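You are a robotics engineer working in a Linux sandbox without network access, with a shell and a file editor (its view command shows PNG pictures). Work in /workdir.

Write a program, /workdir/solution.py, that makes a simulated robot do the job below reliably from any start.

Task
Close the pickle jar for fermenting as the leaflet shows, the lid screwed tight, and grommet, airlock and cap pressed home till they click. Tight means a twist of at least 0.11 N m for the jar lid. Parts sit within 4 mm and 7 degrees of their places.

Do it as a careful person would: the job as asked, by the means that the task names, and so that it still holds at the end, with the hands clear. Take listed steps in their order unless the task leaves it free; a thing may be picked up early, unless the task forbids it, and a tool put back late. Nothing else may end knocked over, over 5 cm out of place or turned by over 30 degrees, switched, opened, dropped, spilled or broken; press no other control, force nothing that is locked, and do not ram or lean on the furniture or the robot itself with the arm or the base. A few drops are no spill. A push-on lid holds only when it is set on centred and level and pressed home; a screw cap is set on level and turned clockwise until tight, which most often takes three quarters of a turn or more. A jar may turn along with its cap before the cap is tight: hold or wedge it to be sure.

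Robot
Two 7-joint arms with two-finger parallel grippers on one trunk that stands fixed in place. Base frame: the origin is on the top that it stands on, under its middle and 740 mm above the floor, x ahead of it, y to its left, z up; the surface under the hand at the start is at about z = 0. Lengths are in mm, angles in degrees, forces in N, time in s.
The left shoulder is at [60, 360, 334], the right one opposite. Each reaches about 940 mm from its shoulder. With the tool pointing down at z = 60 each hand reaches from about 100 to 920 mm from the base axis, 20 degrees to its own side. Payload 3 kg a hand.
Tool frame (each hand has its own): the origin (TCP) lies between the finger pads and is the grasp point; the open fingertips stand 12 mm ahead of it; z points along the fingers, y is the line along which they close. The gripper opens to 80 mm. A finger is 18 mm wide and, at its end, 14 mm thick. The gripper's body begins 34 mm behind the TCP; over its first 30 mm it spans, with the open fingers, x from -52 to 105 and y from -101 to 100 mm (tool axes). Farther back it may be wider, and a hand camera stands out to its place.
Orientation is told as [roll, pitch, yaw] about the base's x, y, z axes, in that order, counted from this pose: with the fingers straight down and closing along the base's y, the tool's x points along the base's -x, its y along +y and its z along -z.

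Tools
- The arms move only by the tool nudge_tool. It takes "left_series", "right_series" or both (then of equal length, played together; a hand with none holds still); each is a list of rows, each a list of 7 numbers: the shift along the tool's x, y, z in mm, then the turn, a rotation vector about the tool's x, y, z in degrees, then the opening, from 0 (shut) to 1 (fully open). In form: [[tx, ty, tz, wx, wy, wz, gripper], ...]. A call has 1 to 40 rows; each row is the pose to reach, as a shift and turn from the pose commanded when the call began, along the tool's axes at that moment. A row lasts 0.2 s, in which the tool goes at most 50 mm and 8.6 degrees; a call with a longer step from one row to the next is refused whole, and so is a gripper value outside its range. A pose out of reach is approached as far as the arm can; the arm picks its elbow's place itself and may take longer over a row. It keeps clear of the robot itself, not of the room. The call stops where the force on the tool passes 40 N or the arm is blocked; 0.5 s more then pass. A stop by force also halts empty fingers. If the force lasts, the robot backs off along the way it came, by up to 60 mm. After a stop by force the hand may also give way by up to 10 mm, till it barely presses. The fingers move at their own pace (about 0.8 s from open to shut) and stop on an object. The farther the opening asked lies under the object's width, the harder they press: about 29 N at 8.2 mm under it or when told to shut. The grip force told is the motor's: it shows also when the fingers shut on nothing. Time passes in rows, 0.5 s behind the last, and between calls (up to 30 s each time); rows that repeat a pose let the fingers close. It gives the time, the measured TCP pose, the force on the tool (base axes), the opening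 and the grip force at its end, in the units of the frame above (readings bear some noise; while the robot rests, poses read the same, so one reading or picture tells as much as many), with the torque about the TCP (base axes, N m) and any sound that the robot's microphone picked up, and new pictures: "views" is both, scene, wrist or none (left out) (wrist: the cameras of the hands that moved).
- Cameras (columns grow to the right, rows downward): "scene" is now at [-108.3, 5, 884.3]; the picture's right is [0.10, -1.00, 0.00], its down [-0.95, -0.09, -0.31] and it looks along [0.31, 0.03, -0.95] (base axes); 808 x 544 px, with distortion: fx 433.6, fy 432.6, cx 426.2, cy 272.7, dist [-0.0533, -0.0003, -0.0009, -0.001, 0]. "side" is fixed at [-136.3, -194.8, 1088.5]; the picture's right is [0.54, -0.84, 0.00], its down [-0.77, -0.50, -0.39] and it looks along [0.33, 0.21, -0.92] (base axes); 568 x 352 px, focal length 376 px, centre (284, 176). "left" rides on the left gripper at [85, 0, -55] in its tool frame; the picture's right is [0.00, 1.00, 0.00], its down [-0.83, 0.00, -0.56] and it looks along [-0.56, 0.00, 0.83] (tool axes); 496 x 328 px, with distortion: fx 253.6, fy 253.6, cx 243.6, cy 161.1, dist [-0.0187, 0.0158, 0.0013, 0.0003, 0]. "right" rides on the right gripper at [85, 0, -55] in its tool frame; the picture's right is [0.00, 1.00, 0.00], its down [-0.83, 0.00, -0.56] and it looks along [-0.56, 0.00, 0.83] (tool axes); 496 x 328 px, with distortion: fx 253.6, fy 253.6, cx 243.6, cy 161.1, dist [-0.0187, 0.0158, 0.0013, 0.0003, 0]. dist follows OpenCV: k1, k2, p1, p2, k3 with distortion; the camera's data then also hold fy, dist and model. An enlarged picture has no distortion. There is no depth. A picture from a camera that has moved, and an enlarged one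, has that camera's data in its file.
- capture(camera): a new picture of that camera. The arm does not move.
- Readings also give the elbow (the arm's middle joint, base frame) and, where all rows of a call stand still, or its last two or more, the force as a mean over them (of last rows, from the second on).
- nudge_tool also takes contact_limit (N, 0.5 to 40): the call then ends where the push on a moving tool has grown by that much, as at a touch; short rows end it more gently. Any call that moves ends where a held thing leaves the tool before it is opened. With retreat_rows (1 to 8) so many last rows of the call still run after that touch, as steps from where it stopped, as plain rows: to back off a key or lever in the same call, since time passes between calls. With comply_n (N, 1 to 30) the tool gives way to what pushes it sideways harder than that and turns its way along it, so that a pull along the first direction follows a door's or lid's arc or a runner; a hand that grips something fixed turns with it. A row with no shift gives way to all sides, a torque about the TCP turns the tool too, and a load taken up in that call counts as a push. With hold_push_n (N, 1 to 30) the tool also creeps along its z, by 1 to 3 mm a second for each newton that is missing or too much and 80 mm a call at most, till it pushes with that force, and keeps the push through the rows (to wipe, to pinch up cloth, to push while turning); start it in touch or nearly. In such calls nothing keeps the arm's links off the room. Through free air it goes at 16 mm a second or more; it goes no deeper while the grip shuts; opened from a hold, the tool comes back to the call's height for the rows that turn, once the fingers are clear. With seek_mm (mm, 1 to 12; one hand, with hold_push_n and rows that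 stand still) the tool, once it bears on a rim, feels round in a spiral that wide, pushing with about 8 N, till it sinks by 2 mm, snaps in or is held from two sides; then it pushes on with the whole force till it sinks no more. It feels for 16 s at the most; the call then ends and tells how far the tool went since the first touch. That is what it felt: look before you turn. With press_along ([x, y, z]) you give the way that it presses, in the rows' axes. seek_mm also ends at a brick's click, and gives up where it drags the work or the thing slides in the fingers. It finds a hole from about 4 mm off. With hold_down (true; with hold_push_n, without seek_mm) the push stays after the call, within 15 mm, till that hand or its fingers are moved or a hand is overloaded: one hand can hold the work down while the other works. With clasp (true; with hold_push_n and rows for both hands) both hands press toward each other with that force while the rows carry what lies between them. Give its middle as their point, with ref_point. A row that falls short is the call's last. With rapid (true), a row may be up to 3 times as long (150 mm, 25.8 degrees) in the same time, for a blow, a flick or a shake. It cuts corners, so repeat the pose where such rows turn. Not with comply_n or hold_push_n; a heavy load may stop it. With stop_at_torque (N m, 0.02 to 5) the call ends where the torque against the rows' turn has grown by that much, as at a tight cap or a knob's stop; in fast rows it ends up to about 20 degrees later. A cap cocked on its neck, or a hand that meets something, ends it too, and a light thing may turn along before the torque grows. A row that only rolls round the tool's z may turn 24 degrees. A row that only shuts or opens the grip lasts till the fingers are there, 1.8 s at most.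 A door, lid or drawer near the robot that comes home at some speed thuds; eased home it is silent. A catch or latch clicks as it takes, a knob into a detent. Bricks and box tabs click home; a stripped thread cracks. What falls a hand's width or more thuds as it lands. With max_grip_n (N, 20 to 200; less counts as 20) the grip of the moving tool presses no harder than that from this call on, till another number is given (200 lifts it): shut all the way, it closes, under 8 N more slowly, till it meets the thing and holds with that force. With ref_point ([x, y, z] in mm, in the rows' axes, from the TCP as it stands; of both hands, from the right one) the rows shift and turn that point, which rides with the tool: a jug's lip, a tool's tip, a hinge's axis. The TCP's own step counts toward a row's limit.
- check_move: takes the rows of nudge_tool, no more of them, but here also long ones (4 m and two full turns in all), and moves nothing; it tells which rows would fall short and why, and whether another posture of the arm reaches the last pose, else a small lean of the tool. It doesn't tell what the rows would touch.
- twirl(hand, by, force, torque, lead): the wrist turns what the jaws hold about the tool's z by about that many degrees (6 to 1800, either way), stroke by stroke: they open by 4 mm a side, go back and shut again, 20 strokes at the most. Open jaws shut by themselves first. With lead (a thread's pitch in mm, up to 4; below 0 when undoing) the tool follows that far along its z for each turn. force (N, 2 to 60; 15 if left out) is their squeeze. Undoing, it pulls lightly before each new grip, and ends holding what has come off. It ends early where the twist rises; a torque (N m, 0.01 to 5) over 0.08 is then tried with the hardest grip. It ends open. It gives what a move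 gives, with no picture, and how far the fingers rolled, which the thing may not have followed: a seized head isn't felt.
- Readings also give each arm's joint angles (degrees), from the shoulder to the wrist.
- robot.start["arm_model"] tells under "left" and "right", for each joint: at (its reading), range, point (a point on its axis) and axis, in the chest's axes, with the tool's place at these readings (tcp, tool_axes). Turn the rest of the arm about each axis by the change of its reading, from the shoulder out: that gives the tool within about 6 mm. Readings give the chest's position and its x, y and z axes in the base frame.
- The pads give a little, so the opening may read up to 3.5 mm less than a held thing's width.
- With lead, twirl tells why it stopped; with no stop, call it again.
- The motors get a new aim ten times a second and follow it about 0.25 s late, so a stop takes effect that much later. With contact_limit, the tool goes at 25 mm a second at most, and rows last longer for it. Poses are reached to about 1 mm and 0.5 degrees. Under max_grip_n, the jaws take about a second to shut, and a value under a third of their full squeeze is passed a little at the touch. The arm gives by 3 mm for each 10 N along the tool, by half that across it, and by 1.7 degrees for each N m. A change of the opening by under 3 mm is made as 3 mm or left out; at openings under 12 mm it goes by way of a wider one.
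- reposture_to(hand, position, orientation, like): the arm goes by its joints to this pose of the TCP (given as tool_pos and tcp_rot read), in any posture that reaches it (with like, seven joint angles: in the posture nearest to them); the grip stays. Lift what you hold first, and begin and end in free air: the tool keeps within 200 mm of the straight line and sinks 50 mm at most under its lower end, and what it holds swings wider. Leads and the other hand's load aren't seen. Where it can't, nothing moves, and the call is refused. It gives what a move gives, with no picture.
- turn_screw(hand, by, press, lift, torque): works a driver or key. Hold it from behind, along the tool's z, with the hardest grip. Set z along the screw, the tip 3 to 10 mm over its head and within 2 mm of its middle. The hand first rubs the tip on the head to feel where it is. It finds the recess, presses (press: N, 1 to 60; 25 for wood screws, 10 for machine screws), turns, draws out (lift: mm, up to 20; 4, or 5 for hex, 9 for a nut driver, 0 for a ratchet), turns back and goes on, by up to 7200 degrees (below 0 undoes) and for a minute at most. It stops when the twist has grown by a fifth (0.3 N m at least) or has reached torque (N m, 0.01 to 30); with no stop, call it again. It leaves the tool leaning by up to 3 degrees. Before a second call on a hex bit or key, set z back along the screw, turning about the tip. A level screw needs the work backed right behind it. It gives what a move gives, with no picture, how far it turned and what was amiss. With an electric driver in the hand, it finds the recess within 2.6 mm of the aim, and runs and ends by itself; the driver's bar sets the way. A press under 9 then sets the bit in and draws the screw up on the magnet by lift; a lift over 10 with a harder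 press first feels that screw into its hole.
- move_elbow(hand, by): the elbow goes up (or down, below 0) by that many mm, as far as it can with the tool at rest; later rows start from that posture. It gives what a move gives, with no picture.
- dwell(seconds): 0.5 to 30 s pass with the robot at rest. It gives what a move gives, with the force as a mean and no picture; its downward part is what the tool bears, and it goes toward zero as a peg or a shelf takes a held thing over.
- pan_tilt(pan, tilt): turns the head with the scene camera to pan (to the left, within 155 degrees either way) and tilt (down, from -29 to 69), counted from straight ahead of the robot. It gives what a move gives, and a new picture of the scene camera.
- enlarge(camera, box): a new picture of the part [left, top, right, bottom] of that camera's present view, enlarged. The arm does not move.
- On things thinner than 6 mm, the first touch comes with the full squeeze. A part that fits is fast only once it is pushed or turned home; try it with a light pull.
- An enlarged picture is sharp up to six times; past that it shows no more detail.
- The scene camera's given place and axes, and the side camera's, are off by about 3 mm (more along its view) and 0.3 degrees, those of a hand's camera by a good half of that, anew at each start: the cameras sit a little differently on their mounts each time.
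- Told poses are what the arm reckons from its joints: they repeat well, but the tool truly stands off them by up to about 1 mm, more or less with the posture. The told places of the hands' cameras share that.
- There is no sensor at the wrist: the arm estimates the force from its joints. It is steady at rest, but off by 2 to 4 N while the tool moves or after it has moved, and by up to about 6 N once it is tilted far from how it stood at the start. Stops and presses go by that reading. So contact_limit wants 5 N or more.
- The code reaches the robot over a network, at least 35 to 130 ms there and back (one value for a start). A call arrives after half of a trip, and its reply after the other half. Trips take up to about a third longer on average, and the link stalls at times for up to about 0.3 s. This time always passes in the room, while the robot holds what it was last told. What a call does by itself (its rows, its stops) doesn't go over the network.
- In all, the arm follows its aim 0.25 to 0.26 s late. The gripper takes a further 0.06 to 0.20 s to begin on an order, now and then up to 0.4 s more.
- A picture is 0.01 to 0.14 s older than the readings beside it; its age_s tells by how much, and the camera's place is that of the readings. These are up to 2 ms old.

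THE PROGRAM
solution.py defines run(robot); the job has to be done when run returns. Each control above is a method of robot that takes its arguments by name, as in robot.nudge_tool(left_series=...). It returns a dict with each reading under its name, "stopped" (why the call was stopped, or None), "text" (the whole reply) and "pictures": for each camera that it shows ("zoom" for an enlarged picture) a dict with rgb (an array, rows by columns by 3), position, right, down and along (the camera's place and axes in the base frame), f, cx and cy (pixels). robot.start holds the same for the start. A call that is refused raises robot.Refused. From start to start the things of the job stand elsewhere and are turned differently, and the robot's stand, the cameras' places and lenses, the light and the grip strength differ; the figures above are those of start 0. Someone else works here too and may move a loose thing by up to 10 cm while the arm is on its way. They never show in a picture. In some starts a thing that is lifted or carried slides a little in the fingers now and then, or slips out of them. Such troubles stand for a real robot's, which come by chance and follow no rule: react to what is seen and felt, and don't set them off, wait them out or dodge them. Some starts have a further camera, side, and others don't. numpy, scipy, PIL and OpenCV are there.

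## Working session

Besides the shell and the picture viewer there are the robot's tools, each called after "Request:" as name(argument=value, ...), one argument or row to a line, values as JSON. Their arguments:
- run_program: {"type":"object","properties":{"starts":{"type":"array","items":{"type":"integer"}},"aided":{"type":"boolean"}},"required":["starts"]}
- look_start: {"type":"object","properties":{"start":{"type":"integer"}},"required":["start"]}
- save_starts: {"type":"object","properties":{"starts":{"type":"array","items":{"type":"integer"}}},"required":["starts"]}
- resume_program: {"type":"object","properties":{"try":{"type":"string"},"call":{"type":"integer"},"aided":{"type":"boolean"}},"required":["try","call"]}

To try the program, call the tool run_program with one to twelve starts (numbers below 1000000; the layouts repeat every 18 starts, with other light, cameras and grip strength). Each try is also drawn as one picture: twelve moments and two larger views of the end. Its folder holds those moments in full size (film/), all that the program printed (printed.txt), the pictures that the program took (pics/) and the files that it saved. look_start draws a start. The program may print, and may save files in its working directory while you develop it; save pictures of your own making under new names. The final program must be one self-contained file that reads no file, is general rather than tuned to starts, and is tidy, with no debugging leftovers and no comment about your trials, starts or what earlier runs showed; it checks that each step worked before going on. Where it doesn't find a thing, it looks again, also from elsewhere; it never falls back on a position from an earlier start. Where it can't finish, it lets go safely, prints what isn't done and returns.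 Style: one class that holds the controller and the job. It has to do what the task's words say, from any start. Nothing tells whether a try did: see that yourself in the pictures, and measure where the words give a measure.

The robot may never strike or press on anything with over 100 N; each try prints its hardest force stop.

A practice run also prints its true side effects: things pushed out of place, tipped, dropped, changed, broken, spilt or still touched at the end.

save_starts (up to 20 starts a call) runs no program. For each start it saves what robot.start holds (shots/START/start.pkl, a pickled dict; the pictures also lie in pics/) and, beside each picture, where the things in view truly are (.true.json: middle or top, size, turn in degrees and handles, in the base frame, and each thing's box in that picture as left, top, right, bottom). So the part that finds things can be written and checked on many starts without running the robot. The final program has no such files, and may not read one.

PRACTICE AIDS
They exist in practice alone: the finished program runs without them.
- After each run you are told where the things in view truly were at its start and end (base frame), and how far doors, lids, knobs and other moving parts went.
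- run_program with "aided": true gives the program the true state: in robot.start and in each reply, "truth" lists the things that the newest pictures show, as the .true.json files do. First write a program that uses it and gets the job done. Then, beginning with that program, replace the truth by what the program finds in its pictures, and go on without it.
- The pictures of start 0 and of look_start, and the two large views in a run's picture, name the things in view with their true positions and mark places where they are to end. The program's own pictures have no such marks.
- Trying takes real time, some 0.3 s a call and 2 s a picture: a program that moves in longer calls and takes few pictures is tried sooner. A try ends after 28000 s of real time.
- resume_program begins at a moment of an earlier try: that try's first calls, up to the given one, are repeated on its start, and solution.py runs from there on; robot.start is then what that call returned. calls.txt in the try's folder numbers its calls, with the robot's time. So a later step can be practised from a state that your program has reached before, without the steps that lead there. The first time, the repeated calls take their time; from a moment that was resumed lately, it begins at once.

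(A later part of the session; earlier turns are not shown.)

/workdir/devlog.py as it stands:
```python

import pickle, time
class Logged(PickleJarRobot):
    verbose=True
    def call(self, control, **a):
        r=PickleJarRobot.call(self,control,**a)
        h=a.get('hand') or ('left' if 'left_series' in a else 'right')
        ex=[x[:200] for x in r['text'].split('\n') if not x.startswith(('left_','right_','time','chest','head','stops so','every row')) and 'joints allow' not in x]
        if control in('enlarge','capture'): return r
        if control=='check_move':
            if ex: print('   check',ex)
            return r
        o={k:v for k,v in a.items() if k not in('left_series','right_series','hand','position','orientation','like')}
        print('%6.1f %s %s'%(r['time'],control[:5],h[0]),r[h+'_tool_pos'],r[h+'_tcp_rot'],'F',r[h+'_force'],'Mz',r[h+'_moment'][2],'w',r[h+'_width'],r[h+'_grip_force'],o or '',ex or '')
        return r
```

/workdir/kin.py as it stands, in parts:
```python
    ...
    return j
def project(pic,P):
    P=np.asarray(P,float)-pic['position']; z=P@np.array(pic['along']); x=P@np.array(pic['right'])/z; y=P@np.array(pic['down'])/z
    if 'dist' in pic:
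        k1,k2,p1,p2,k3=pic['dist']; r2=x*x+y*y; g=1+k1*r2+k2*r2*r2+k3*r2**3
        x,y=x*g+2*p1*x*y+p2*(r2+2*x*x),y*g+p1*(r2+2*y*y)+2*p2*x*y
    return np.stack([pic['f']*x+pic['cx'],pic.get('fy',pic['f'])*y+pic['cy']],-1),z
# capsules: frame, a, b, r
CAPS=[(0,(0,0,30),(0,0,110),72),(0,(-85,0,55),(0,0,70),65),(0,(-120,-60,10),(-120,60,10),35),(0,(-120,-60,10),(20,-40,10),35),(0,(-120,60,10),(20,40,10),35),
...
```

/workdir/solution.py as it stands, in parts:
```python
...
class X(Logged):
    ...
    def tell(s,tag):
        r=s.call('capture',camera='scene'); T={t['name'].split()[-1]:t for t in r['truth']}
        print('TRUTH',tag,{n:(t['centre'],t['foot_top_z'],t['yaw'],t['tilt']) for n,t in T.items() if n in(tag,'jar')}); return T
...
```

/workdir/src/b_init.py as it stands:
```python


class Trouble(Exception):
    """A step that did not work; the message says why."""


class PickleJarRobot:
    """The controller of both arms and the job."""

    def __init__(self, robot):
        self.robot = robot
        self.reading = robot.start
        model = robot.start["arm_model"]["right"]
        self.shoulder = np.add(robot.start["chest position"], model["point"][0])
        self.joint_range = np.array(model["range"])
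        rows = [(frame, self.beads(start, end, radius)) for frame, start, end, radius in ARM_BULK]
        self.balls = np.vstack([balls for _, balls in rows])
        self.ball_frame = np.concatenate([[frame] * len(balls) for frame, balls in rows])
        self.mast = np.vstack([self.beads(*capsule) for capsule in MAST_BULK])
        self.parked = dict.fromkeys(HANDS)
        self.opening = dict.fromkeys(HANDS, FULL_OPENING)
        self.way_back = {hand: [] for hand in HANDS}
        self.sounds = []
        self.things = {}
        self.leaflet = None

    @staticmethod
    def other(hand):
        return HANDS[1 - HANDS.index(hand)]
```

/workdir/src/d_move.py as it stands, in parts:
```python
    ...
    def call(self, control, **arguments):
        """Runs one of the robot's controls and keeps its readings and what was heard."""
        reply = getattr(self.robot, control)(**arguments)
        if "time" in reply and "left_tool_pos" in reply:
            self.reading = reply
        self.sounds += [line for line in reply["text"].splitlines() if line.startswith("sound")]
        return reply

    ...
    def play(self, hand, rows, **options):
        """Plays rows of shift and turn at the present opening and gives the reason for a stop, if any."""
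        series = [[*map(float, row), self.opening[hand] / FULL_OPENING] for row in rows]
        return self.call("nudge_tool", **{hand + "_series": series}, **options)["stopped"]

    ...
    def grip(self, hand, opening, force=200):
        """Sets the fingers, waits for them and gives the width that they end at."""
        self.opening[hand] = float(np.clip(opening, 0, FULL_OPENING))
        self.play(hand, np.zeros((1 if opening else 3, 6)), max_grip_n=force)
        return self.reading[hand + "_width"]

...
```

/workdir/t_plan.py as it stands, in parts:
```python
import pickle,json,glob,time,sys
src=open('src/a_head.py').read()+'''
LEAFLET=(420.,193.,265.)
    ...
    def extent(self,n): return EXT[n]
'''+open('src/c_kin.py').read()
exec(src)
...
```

```bash
cd /workdir; grep -E "=====|TRUTH|contact_limit|heard|twirl|max_grip|check" runs/008_start17/printed.txt | sed -e 's/stopped in row .* the force on the tool changed.*/TOUCH/' -e "s/'jar': ([^)]*), //" | cut -c1-330 | head -70; awk '/===== grommet/,/===== bell/' runs/008_start17/printed.txt | grep -A9 dwell | grep nudge | cut -c1-110; grep -B12 -A1 'twirl' runs/008_start17/printed.txt | cut -c1-130
python3 - <<'E'
import pickle,cv2,numpy as np
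rows=[]
for n in 'press weight lid grommet airlock bell cap'.split():
    ims=[]
    for k in 'table held target touch after'.split():
        im=np.zeros((330,496,3),np.uint8)
        try:
            p=pickle.load(open(f'runs/008_start17/{n}_{k}.pkl','rb'))[0]; r=p['rgb'][:330,:496,::-1]; im[:r.shape[0],:r.shape[1]]=r; cv2.putText(im,n+k,(5,15),0,.6,(0,0,255),2)
        except Exception: pass
        ims.append(im)
    rows.append(np.hstack(ims))
cv2.imwrite('v/a.png',cv2.resize(np.vstack(rows),None,fx=.7,fy=.7,interpolation=cv2.INTER_AREA))
E
```

```text
===== press
TRUTH press {'press': ([310.0, 201.0, 20.0], [0.0, 40.0], -56.0, 0)}
   9.5 nudge r [309.9, 201.1, 399.7] [0.2, -0.1, 129.9] F [0.1, 0.9, -2.5] Mz -0.1 w 34.9 0.0 {'max_grip_n': 200} 
  17.5 nudge r [310.5, 201.3, 39.6] [-0.3, -0.3, 130.5] F [-0.2, 0.3, -1.1] Mz 0.13 w 11.7 39.1 {'max_grip_n': 200} 
  37.6 nudge r [178.5, 1.4, 164.7] [0.0, 0.1, 120.1] F [-0.7, -0.4, 0.4] Mz -0.06 w 11.7 39.1 {'contact_limit': 6} ["TOUCH
TRUTH press {'press': ([178.0, 2.0, 145.0], [125.0, 165.0], -66.0, 0)}
  39.7 nudge r [178.2, 0.9, 164.7] [0.0, 0.1, 120.1] F [0.2, 0.0, 0.4] Mz -0.03 w 23.7 0.1 {'max_grip_n': 200} 
TRUTH press {'press': ([178.0, 1.0, 145.0], [125.0, 165.0], -66.0, 0)}
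===== weight
TRUTH weight {'weight': ([105.0, -114.0, 15.0], [0.0, 29.0], -80.0, 0)}
  55.4 nudge l [104.9, -114.3, 400.0] [-0.2, 0.0, -170.1] F [-0.1, 0.0, -1.5] Mz -0.07 w 45.0 0.0 {'max_grip_n': 200} 
  63.6 nudge l [104.9, -114.0, 27.4] [0.2, 0.2, -170.3] F [0.0, -1.0, 1.0] Mz -0.13 w 25.6 39.1 {'max_grip_n': 200} 
  85.5 nudge l [178.2, 0.6, 155.3] [0.1, 0.0, -119.8] F [-1.2, 0.4, 1.0] Mz 0.14 w 25.6 39.2 {'contact_limit': 6} ["TOUCH
TRUTH weight {'weight': ([178.0, 1.0, 142.0], [128.0, 157.0], -29.0, 0)}
  92.3 nudge l [178.0, 0.7, 155.4] [0.1, 0.0, -119.9] F [-2.1, 0.9, 0.9] Mz 0.15 w 31.3 0.2 {'max_grip_n': 200} 
TRUTH weight {'weight': ([178.0, 1.0, 142.0], [128.0, 157.0], -29.0, 0)}
===== lid
TRUTH lid {'lid': ([109.0, 137.0, 17.0], [0.0, 34.0], -70.0, 0)}
 109.1 nudge r [108.9, 136.7, 400.2] [0.1, 0.0, 170.1] F [0.4, 0.0, -1.8] Mz -0.03 w 64.8 0.0 {'max_grip_n': 200} 
 117.3 nudge r [108.8, 136.1, 30.2] [0.2, 0.0, 170.1] F [1.0, 0.6, 0.5] Mz -0.05 w 41.1 39.1 {'max_grip_n': 200} 
 134.8 nudge r [177.7, 0.8, 193.4] [-0.2, -0.1, 120.0] F [-1.4, -0.9, -0.1] Mz 0.03 w 41.1 39.2 {'contact_limit': 6} ["TOUCH
TRUTH lid {'lid': ([178.0, 1.0, 180.0], [163.0, 197.0], -120.0, 0)}
 190.3 twirl r [178.7, 3.0, 187.3] [-0.1, -0.4, -59.6] F [-1.8, -0.2, -1.3] Mz 0.04 w 62.7 0.1 {'by': 720, 'force': 30, 'torque': 0.3, 'lead': 3} ['fingers rolled: 720.0', 'strokes: 7']
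TRUTH lid {'lid': ([179.0, 3.0, 174.0], [157.0, 191.0], -110.0, 0)}
 191.3 nudge r [178.7, 3.0, 187.2] [-0.1, -0.4, -59.6] F [-1.8, -0.1, -1.2] Mz 0.04 w 74.7 0.0 {'max_grip_n': 200} 
TRUTH lid {'lid': ([179.0, 3.0, 174.0], [157.0, 191.0], -110.0, 0)}
===== grommet
TRUTH grommet {'grommet': ([343.0, -121.0, 29.0], [19.0, 38.0], -96.0, 0)}
 203.8 nudge r [343.2, -121.1, 399.6] [0.0, 0.1, 109.8] F [-0.3, 1.1, -1.5] Mz -0.06 w 41.7 0.0 {'max_grip_n': 200} 
 212.8 nudge r [342.6, -122.1, 41.2] [0.2, 0.1, 110.0] F [0.2, -0.8, -1.0] Mz 0.12 w 14.2 18.0 {'max_grip_n': 20} 
 227.9 nudge r [177.9, 0.7, 213.2] [0.0, 0.1, 120.2] F [0.6, 0.7, 1.2] Mz 0.14 w 21.6 21.5 {'contact_limit': 6} ["TOUCH
TRUTH grommet {'grommet': ([177.0, 1.0, 201.0], [191.0, 210.0], -95.0, 1)}
 238.6 nudge r [179.3, 2.1, 204.1] [0.0, -0.2, 120.2] F [3.1, 1.2, 10.3] Mz 0.21 w 21.6 21.4  ['heard: snap']
TRUTH grommet {'grommet': ([179.0, 3.0, 192.0], [182.0, 201.0], -95.0, 0)}
 240.0 nudge r [179.3, 2.0, 204.0] [0.0, -0.1, 120.2] F [0.5, 0.4, -1.6] Mz 0.21 w 33.6 0.1 {'max_grip_n': 200} 
TRUTH grommet {'grommet': ([179.0, 3.0, 192.0], [182.0, 201.0], -95.0, 0)}
===== airlock
TRUTH airlock {'airlock': ([336.0, -183.0, 49.0], [8.0, 90.0], -96.0, 0)}
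 254.8 nudge l [336.0, -182.8, 399.6] [-0.1, 0.2, -110.0] F [-0.7, 0.3, -0.3] Mz -0.13 w 51.6 0.0 {'max_grip_n': 200} 
 262.8 nudge l [336.1, -183.0, 83.5] [-0.3, 0.3, -110.0] F [-1.3, 0.1, -0.3] Mz -0.04 w 31.0 39.1 {'max_grip_n': 200} 
 277.0 nudge l [178.0, 0.7, 275.9] [0.0, 0.0, -120.2] F [-0.5, 0.8, 2.1] Mz 0.12 w 31.0 38.9 {'contact_limit': 6} ["TOUCH
TRUTH airlock {'airlock': ([178.0, 1.0, 241.0], [200.0, 282.0], -106.0, 0)}
TRUTH airlock {'airlock': ([178.0, 2.0, 228.0], [187.0, 269.0], -106.0, 1)}
 288.7 nudge l [178.2, 1.3, 262.2] [0.1, 0.0, -120.2] F [0.1, -1.5, 0.5] Mz 0.06 w 43.0 0.1 {'max_grip_n': 200} 
TRUTH airlock {'airlock': ([179.0, 3.0, 224.0], [183.0, 265.0], -105.0, 0)}
===== bell
TRUTH bell {'bell': ([259.0, 284.0, 22.0], [0.0, 43.0], -96.0, 0)}
 302.3 nudge r [368.7, 284.1, 400.1] [0.0, -0.1, 120.0] F [0.3, -0.6, 0.4] Mz 0.0 w 41.5 0.0 {'max_grip_n': 200} 
 311.1 nudge r [258.6, 284.1, 45.6] [0.0, -0.1, 119.6] F [0.4, 0.2, -0.9] Mz -0.01 w 21.4 19.2 {'max_grip_n': 20} 
 329.7 nudge r [178.3, 1.6, 276.9] [0.0, 0.0, 120.1] F [-0.1, 0.5, -1.4] Mz 0.0 w 21.4 18.5 {'contact_limit': 6} ["TOUCH
TRUTH bell {'bell': ([178.0, 0.0, 253.0], [231.0, 274.0], -95.0, 0)}
 332.1 nudge r [177.8, 0.6, 276.9] [0.0, 0.0, 120.1] F [-0.1, 0.6, -1.8] Mz 0.06 w 33.4 0.0 {'max_grip_n': 200} 
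TRUTH bell {'bell': ([178.0, 0.0, 240.0], [219.0, 262.0], -95.0, 0)}
===== cap
TRUTH cap {'cap': ([114.0, -189.0, 7.0], [0.0, 13.0], -88.0, 0)}
 347.3 nudge l [223.8, -189.5, 400.0] [0.1, 0.1, -130.1] F [-0.2, 0.5, -0.3] Mz 0.08 w 60.0 0.1 {'max_grip_n': 200} 
 356.5 nudge l [113.1, -189.2, 14.2] [0.0, -0.2, -130.0] F [0.5, 0.9, 0.1] Mz 0.02 w 36.9 19.4 {'max_grip_n': 20} 
 370.6 nudge l [178.4, 1.0, 270.2] [-0.1, 0.0, -120.0] F [-1.0, 1.1, 1.8] Mz -0.02 w 36.9 18.9 {'contact_limit': 6} ["TOUCH
TRUTH cap {'cap': ([179.0, 1.0, 262.0], [256.0, 269.0], -78.0, 0)}
 378.5 nudge l [178.6, -0.8, 268.1] [-0.1, -0.3, -120.1] F [-2.5, 4.4, 20.0] Mz -0.16 w 36.9 19.3  ['heard: snap']
 381.2 nudge l [178.7, -1.3, 266.7] [0.1, -0.4, -120.1] F [-3.1, 4.7, 26.5] Mz -0.1 w 36.9 19.3  ['heard: snap, pop']
TRUTH cap {'cap': ([179.0, -1.0, 260.0], [253.0, 268.0], -77.0, 2)}
 383.8 nudge l [179.0, -0.9, 267.2] [0.3, -0.4, -120.1] F [-1.7, 1.7, 0.8] Mz -0.07 w 49.0 0.1 {'max_grip_n': 200} 
 230.5 nudge r [177.9, 0.9, 213.2] [0.0, 0.1, 120.2] F [0.1, -0.7, 6.0] Mz 0.14 w 21.6 20.6  
 231.8 nudge r [178.8, 1.8, 211.3] [-0.2, -0.1, 120.2] F [1.8, 0.4, 5.2] Mz 0.16 w 21.6 20.5  
 233.2 nudge r [178.8, 1.9, 208.2] [-0.2, 0.0, 120.2] F [2.4, 2.2, 1.1] Mz 0.18 w 21.6 21.3  
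 234.5 nudge r [178.8, 1.9, 205.9] [-0.2, 0.0, 120.2] F [2.5, 3.5, 0.1] Mz 0.24 w 21.6 20.5  
 235.9 nudge r [178.8, 1.9, 205.5] [-0.2, -0.1, 120.2] F [1.9, 2.5, 3.4] Mz 0.25 w 21.6 21.0  
 237.2 nudge r [178.8, 2.2, 205.4] [-0.2, -0.1, 120.2] F [1.2, 1.0, 8.8] Mz 0.25 w 21.6 21.3  
 238.6 nudge r [179.3, 2.1, 204.1] [0.0, -0.2, 120.2] F [3.1, 1.2, 10.3] Mz 0.21 w 21.6 21.4  ['heard: snap']
 279.6 nudge l [178.2, 0.7, 275.5] [0.0, 0.1, -120.2] F [-0.1, 2.1, 6.1] Mz 0.11 w 31.0 39.0  
 280.9 nudge l [177.9, 1.7, 272.6] [0.2, 0.2, -120.2] F [1.2, 0.5, 2.6] Mz 0.2 w 31.0 39.3  
 282.3 nudge l [177.9, 1.4, 270.1] [0.1, 0.4, -120.2] F [1.3, 1.9, 3.2] Mz 0.11 w 31.0 38.8  
 283.6 nudge l [177.8, 1.2, 267.9] [0.1, 0.3, -120.2] F [2.0, 2.3, 2.6] Mz 0.07 w 31.0 38.5  
 285.0 nudge l [177.9, 1.4, 266.2] [0.1, 0.1, -120.2] F [0.9, 0.4, 0.7] Mz -0.02 w 31.0 39.1  
 286.3 nudge l [178.0, 1.5, 263.8] [0.1, 0.0, -120.2] F [0.4, -0.7, 0.6] Mz 0.01 w 31.0 39.3  
 287.6 nudge l [178.2, 1.3, 262.3] [0.1, 0.0, -120.2] F [0.7, -0.7, 0.8] Mz 0.05 w 31.0 38.9  
 118.8 nudge r [109.3, 137.4, 55.7] [0.2, 0.0, 170.1] F [-0.9, 1.2, -1.7] Mz -0.01 w 41.1 38.7  
 120.1 nudge r [109.1, 137.4, 56.2] [-0.2, 0.2, 169.7] F [-1.4, 0.3, -0.5] Mz -0.17 w 41.1 39.0  
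 121.0 nudge r [108.8, 136.2, 100.3] [0.2, 0.0, 170.2] F [0.1, 1.4, -1.6] Mz 0.08 w 41.1 38.7  
 123.4 nudge r [109.8, 135.9, 399.6] [-0.1, 0.0, 169.7] F [-0.4, 0.4, -1.3] Mz -0.09 w 41.1 39.0  
 127.6 repos r [178.1, 0.5, 399.6] [0.1, 0.0, 120.0] F [0.0, 0.2, -0.4] Mz 0.19 w 41.1 38.8  
 129.2 nudge r [177.9, 2.0, 289.6] [-0.2, 0.0, 119.9] F [-0.3, -0.6, 0.1] Mz -0.04 w 41.1 38.9  
 130.6 nudge r [177.8, 1.1, 210.9] [-0.2, -0.1, 120.0] F [0.3, 0.9, -1.3] Mz 0.04 w 41.1 38.5  
 131.3 nudge r [177.9, 0.6, 209.7] [0.3, 0.2, 120.0] F [-0.6, 1.3, -0.4] Mz 0.04 w 41.1 39.2  
 132.1 nudge r [177.9, 0.8, 210.5] [-0.2, -0.1, 120.0] F [-0.3, -0.1, -1.4] Mz 0.11 w 41.1 38.9  
 134.8 nudge r [177.7, 0.8, 193.4] [-0.2, -0.1, 120.0] F [-1.4, -0.9, -0.1] Mz 0.03 w 41.1 39.2 {'contact_limit': 6} ["stopped in 
 135.8 dwell r [177.7, 0.8, 193.4] [-0.2, -0.1, 120.0] F [-1.2, -0.5, -0.8] Mz 0.03 w 41.1 38.8 {'seconds': 0.5} 
TRUTH lid {'jar': ([178.0, 1.0, 85.0], [0.0, 170.0], -100.0, 0), 'lid': ([178.0, 1.0, 180.0], [163.0, 197.0], -120.0, 0)}
 190.3 twirl r [178.7, 3.0, 187.3] [-0.1, -0.4, -59.6] F [-1.8, -0.2, -1.3] Mz 0.04 w 62.7 0.1 {'by': 720, 'force': 30, 'torque': 
TRUTH lid {'jar': ([179.0, 3.0, 85.0], [0.0, 170.0], 89.0, 0), 'lid': ([179.0, 3.0, 174.0], [157.0, 191.0], -110.0, 0)}
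```

View /workdir/v/a.png

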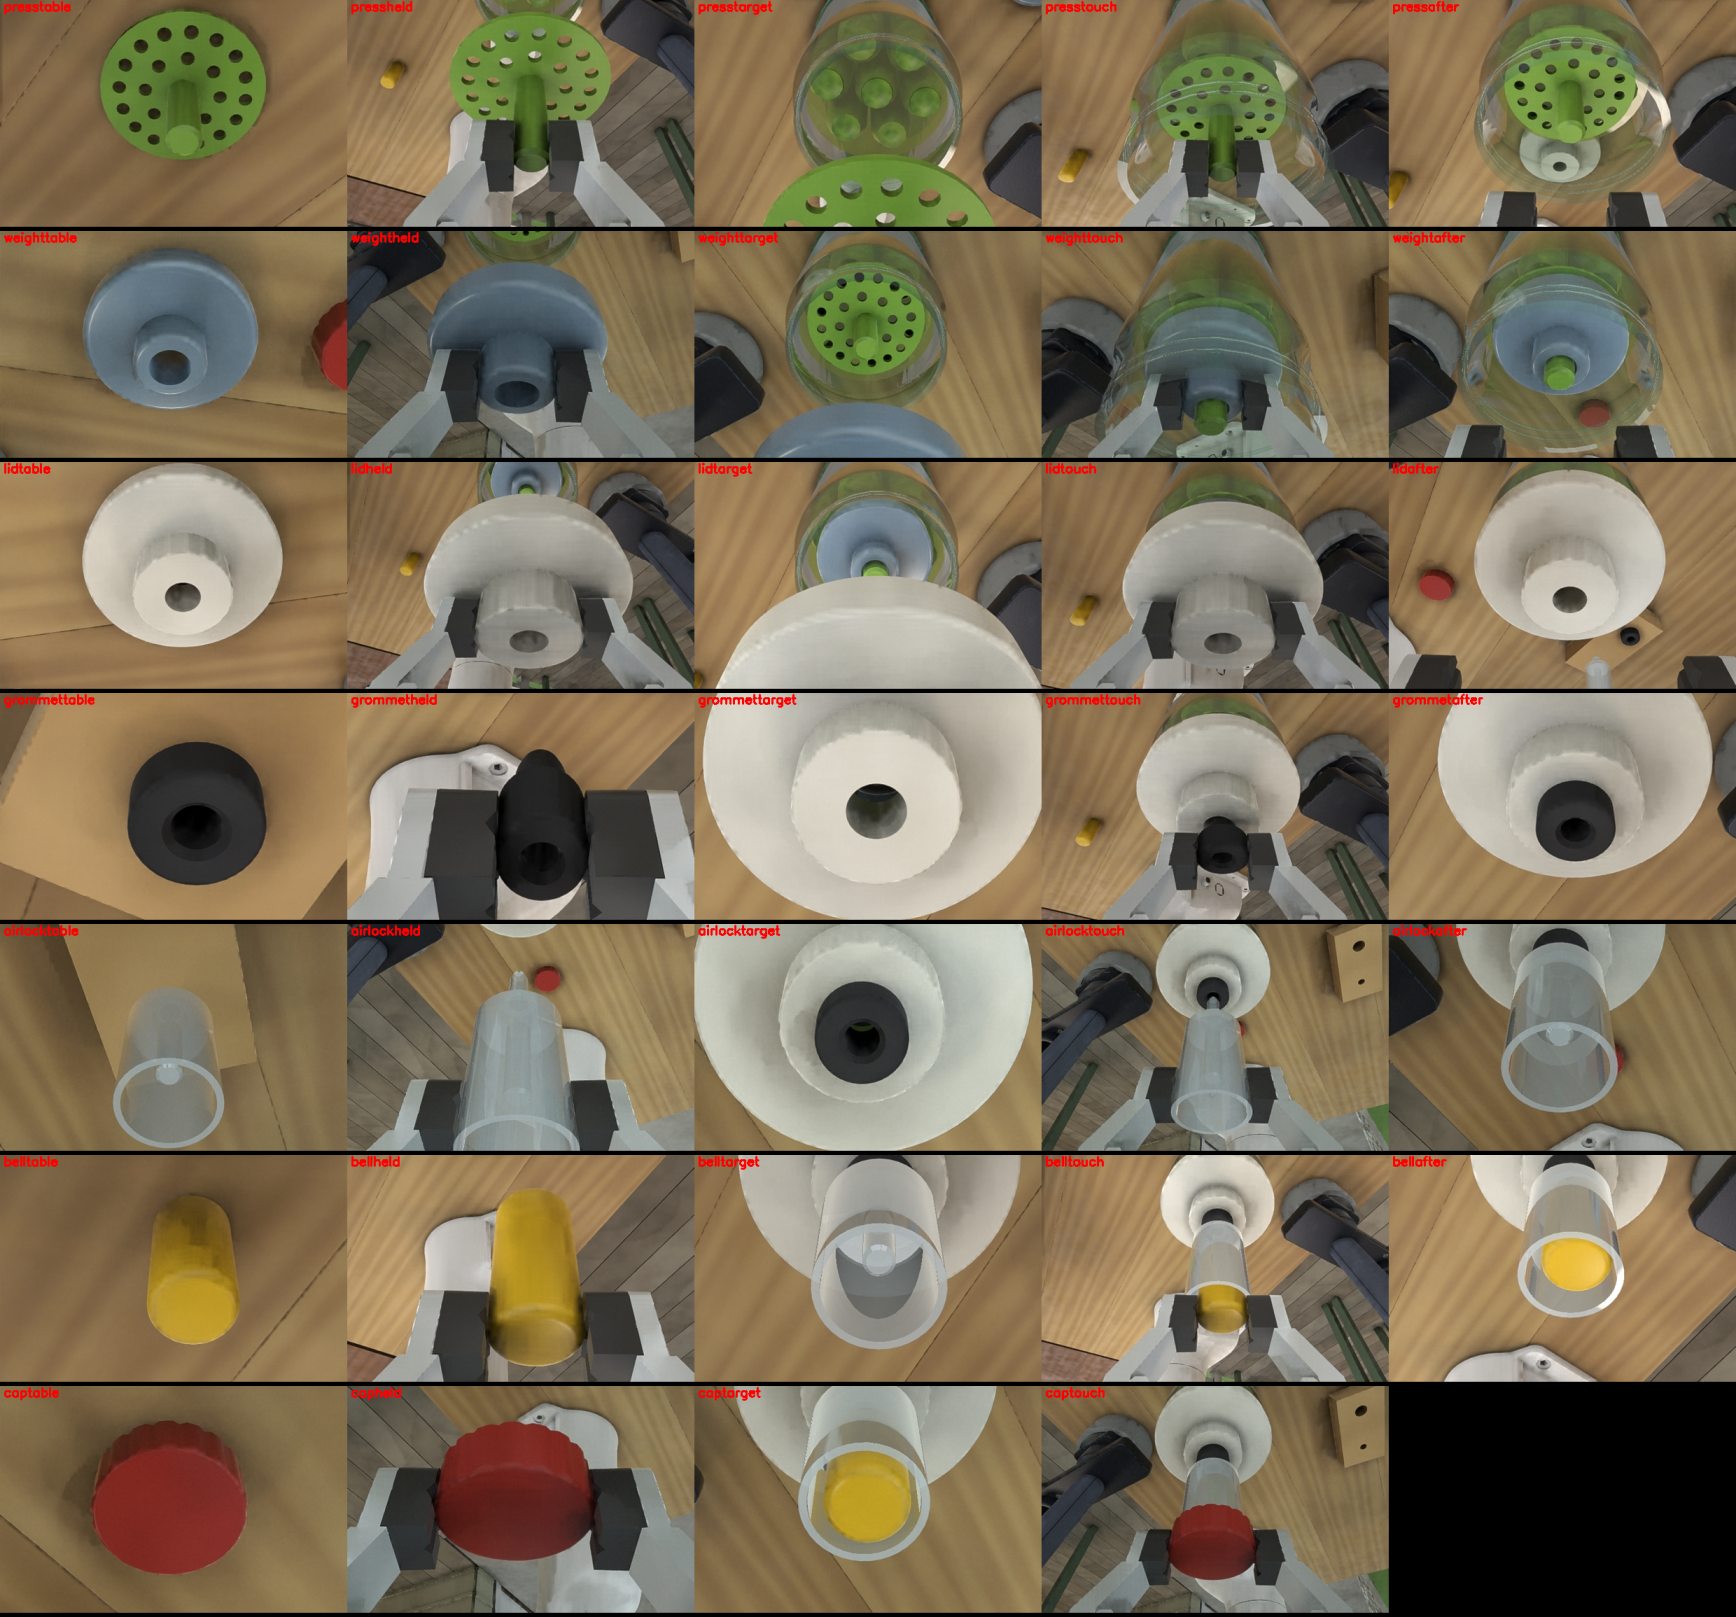

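```bash
cd /workdir
sed -i 's/line.startswith("sound")/line.startswith("heard")/' src/d_move.py
grep -n -B4 -A1 twirl runs/008_start17/calls.txt | cut -c1-100
cat > mk.sh <<'E'
python3 - <<'F'
k=open('kin.py').read(); pr=k[k.index('def project'):k.index('# capsules')]
e=open('e.py').read()
open('solution.py','w').write(''.join(open(f).read() for f in ['src/a_head.py','src/b_init.py','src/c_kin.py','src/d_move.py','devlog.py'])+pr+open('x.py').read()+e)
F
E
sed '/^def run/,$d' e.py > x.py; cp e.py e_physics.py
cat > e.py <<'E'
def run(robot):
    if 'arm_model' not in robot.start: print('no arm model')
    j=X(robot); h='right'; j.opening[h]=0
    def roll(a,step,**o):
        n=int(np.ceil(abs(a)/step)); return j.play(h,[[0,0,0,0,0,a*(k+1)/n] for k in range(n)],**o)
    j.grip(h,52); roll(-60,20)
    for s in range(7):
        j.grip(h,0); st=roll(120,10,hold_push_n=8,stop_at_torque=.15); j.tell('lid')
        if st: break
        j.grip(h,52); roll(-120,24)
    j.call('dwell',seconds=1)
    for t in (.15,.25,.35):
        j.grip(h,52); roll(-30,24); j.grip(h,0); j.play(h,np.zeros((8,6)),hold_push_n=20); roll(30,2,hold_push_n=20,stop_at_torque=t); j.tell('lid')
E
sh mk.sh
```

```text
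111-111 135.8 s dwell
112-112 135.9 s capture
113-113 135.9 s enlarge
114-114 136.0 s capture
115:115 190.3 s twirl
116-116 190.3 s capture
```

Request:
resume_program(
  try="008_start17",
  call=111,
  aided=true,
)

```text
start 17: the program ran to its end; ended at 167 s after 24 calls; force stops 1, the hardest at 40 N; side effects: pickles lid is still touched; picture: runs/009_start17/film.png
truly, at the start (base frame, mm): pickle jar middle [178.0, 1.0, 85.0], turned -101.0 degrees; pickle press middle [310.0, 201.0, 20.0], turned -56.0 degrees; stoneware weight middle [105.0, -114.0, 15.0], turned -80.0 degrees; airlock bell middle [259.0, 284.0, 22.0], turned -96.0 degrees; jar lid middle [109.0, 137.0, 17.0], turned -70.0 degrees; rubber grommet middle [343.0, -121.0, 29.0], turned -96.0 degrees; airlock middle [336.0, -183.0, 49.0], turned -96.0 degrees; dust cap middle [114.0, -189.0, 7.0], turned -88.0 degrees; leaflet middle [504.0, 241.0, 133.0], turned -96.0 degrees; parts block middle [339.0, -153.0, 14.0], turned -96.0 degrees
truly, at the end (base frame, mm): pickle jar middle [178.0, 1.0, 85.0], turned -101.0 degrees; pickle press middle [178.0, 1.0, 145.0], turned -66.0 degrees; stoneware weight middle [109.0, -119.0, 15.0], turned -80.0 degrees; airlock bell middle [259.0, 284.0, 22.0], turned -96.0 degrees; jar lid middle [97.0, 154.0, 17.0], turned -66.0 degrees; rubber grommet middle [343.0, -121.0, 29.0], turned -96.0 degrees; airlock middle [336.0, -183.0, 49.0], turned -96.0 degrees; dust cap middle [114.0, -189.0, 7.0], turned -88.0 degrees; parts block middle [339.0, -153.0, 14.0], turned -96.0 degrees; leaflet middle [504.0, 241.0, 133.0], turned -96.0 degrees
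136.3 dwell r [110.3, 137.8, 132.2] [-0.2, -0.1, -153.0] F [-2.1, -1.6, 0.2] Mz -0.09 w 0.0 23.3 {'seconds': 1} 
 137.6 nudge r [110.3, 137.8, 132.2] [-0.2, -0.1, -153.0] F [-2.0, -1.6, 0.1] Mz -0.09 w 52.2 0.0 {'max_grip_n': 200} 
 138.6 nudge r [110.7, 138.2, 132.1] [-0.2, 0.0, -123.0] F [0.9, -1.1, -0.6] Mz -0.04 w 52.2 0.1  
 140.3 nudge r [110.2, 137.6, 132.1] [-0.2, 0.0, -123.1] F [1.0, 0.3, -1.0] Mz 0.09 w 0.0 30.5 {'max_grip_n': 200} 
 142.5 nudge r [110.0, 138.1, 83.9] [-0.2, 0.0, -123.1] F [-0.7, 0.3, 0.3] Mz 0.24 w 0.0 30.7 {'hold_push_n': 20} 
 146.4 nudge r [110.3, 139.1, 46.6] [0.0, 0.0, -152.9] F [0.0, 0.4, 0.5] Mz 0.17 w 0.0 29.8 {'hold_push_n': 20, 'stop_at_torque': 0.15} ['stopped in row 15 (right hand): the torque grew by the amount asked; the commanded pose is now the measured one']
TRUTH lid {'jar': ([178.0, 1.0, 85.0], [0.0, 170.0], -101.0, 0), 'lid': ([115.0, 149.0, 17.0], [0.0, 34.0], -70.0, 0)}
 147.8 nudge r [110.4, 139.2, 46.6] [-0.1, 0.0, -152.9] F [0.4, 0.2, 0.7] Mz 0.12 w 52.0 0.1 {'max_grip_n': 200} 
 148.8 nudge r [110.5, 138.6, 46.4] [0.0, 0.1, -122.5] F [0.0, 0.4, -0.9] Mz 0.06 w 52.0 0.2  
 150.5 nudge r [110.3, 139.1, 46.9] [0.0, 0.1, -123.1] F [0.6, -0.8, -0.1] Mz 0.21 w 0.0 29.5 {'max_grip_n': 200} 
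 152.7 nudge r [110.4, 139.4, 46.5] [0.0, 0.1, -123.1] F [1.4, -8.0, 21.1] Mz 0.19 w 0.0 29.2 {'hold_push_n': 20} 
 157.0 nudge r [112.0, 140.1, 46.2] [-0.1, 0.1, -152.6] F [4.6, -5.1, 20.6] Mz 0.04 w 0.0 28.8 {'hold_push_n': 20, 'stop_at_torque': 0.25} 
TRUTH lid {'jar': ([178.0, 1.0, 85.0], [0.0, 170.0], -101.0, 0), 'lid': ([118.0, 149.0, 17.0], [0.0, 34.0], -72.0, 0)}
 158.8 nudge r [112.1, 140.3, 46.3] [-0.1, 0.1, -152.6] F [-0.5, -0.3, -0.8] Mz 0.04 w 52.2 0.0 {'max_grip_n': 200} 
 159.7 nudge r [111.0, 141.8, 45.8] [-1.0, 0.8, -123.2] F [3.0, 1.1, 16.9] Mz -0.13 w 52.0 0.0  
 160.7 nudge r [110.1, 141.3, 46.5] [-0.5, 0.5, -123.2] F [-1.8, -0.6, -2.4] Mz 0.1 w 0.0 29.6 {'max_grip_n': 200} ['stopped in row 1 (right hand): the force on the tool passed its limit at 40 N (the readings are from after the stop); the commanded pose is now the measured one']
 162.9 nudge r [110.6, 142.2, 46.2] [-0.4, 0.4, -123.1] F [-1.1, -7.2, 19.1] Mz 0.01 w 0.0 30.2 {'hold_push_n': 20} 
 166.8 nudge r [112.2, 142.9, 46.3] [-1.0, 0.3, -152.8] F [3.7, -2.6, 18.5] Mz 0.16 w 0.0 30.1 {'hold_push_n': 20, 'stop_at_torque': 0.35} 
TRUTH lid {'jar': ([178.0, 1.0, 85.0], [0.0, 170.0], -101.0, 0), 'lid': ([97.0, 154.0, 17.0], [0.0, 34.0], -66.0, 0)}
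```

```bash
cd /workdir; head -5 runs/009_start17/calls.txt | cut -c1-200; wc -l runs/009_start17/calls.txt; head -50 runs/008_start17/calls.txt | tr '\n' ';' | cut -c1-1200; echo; head -c 1500 runs/009_start17/printed.txt
```

```text
1 0.1 s capture
2 2.6 s nudge_tool
3 3.5 s nudge_tool
4 5.6 s reposture_to
5 8.3 s reposture_to
135 runs/009_start17/calls.txt
1 0.1 s capture;2 2.6 s nudge_tool;3 3.5 s nudge_tool;4 5.6 s reposture_to;5 8.3 s reposture_to;6 8.4 s check_move;7 9.5 s nudge_tool;8 12.3 s nudge_tool;9 12.3 s capture;10 12.4 s enlarge;11 13.3 s nudge_tool;12 14.1 s nudge_tool;13 14.8 s nudge_tool;14 16.0 s nudge_tool;15 17.5 s nudge_tool;16 19.1 s nudge_tool;17 20.7 s nudge_tool;18 21.6 s nudge_tool;19 24.0 s nudge_tool;20 26.0 s reposture_to;21 26.0 s check_move;22 27.6 s nudge_tool;23 27.6 s capture;24 27.7 s enlarge;25 27.7 s capture;26 27.8 s enlarge;27 28.9 s nudge_tool;28 29.7 s nudge_tool;29 30.4 s nudge_tool;30 37.6 s nudge_tool;31 38.6 s dwell;32 38.7 s capture;33 38.7 s enlarge;34 38.8 s capture;35 39.7 s nudge_tool;36 40.7 s nudge_tool;37 40.7 s capture;38 40.8 s enlarge;39 40.8 s capture;40 41.6 s nudge_tool;41 42.7 s nudge_tool;42 43.9 s nudge_tool;43 43.9 s capture;44 49.9 s reposture_to;45 54.2 s reposture_to;46 54.3 s check_move;47 55.4 s nudge_tool;48 58.4 s nudge_tool;49 58.4 s capture;50 58.5 s enlarge;

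 130.3 nudge r [109.4, 137.6, 139.6] [-0.2, -0.2, 170.1] F [0.0, 1.0, -0.3] Mz 0.12 w 52.2 0.0 {'max_grip_n': 200} ['heard: thud']
 131.5 nudge r [109.6, 137.4, 140.1] [-0.2, 0.1, -129.4] F [-1.3, 0.6, 0.4] Mz -0.15 w 52.2 0.1  
 133.3 nudge r [109.9, 137.4, 140.0] [-0.2, 0.1, -130.1] F [-1.1, 0.9, 0.0] Mz -0.02 w 0.0 23.7 {'max_grip_n': 200} 
 134.7 nudge r [110.4, 137.8, 132.3] [-0.2, -0.1, -153.0] F [-2.1, -1.7, 0.1] Mz -0.09 w 0.0 23.9 {'hold_push_n': 8, 'stop_at_torque': 0.15} ['stopped in row 3 (right hand): the torque grew by the amount asked; the commanded pose is now the measured one']
TRUTH lid {'jar': ([178.0, 1.0, 85.0], [0.0, 170.0], -101.0, 0), 'lid': ([115.0, 148.0, 17.0], [0.0, 34.0], -69.0, 0)}
 136.3 dwell r [110.3, 137.8, 132.2] [-0.2, -0.1, -153.0] F [-2.1, -1.6, 0.2] Mz -0.09 w 0.0 23.3 {'seconds': 1} 
 137.6 nudge r [110.3, 137.8, 132.2] [-0.2, -0.1, -153.0] F [-2.0, -1.6, 0.1] Mz -0.09 w 52.2 0.0 {'max_grip_n': 200} 
 138.6 nudge r [110.7, 138.2, 132.1] [-0.2, 0.0, -123.0] F [0.9, -1.1, -0.6] Mz -0.04 w 52.2 0.1  
 140.3 nudge r [110.2, 137.6, 132.1] [-0.2, 0.0, -123.1] F [1.0, 0.3, -1.0] Mz 0.09 w 0.0 30.5 {'max_grip_n': 200} 
 142.5 nudge r [110.0, 138.1, 83.9] [-0.2, 0.0, -123.1] F [-0.7, 0.3, 0.3] Mz 0.24 w 0.0 30.7 {'hold_push_n': 20} 
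 146.4 nudge r [110.3, 139.1, 46.6] [0.0, 0.0, -152.9] F [0.0, 0.4, 0.5] Mz 0.17 w 0.0 29.8 {'hold_push_n': 20, 'stop_at_torque': 0.15} ['stopped in row 15 (right hand): the torque grew by the amount asked; the comma
```

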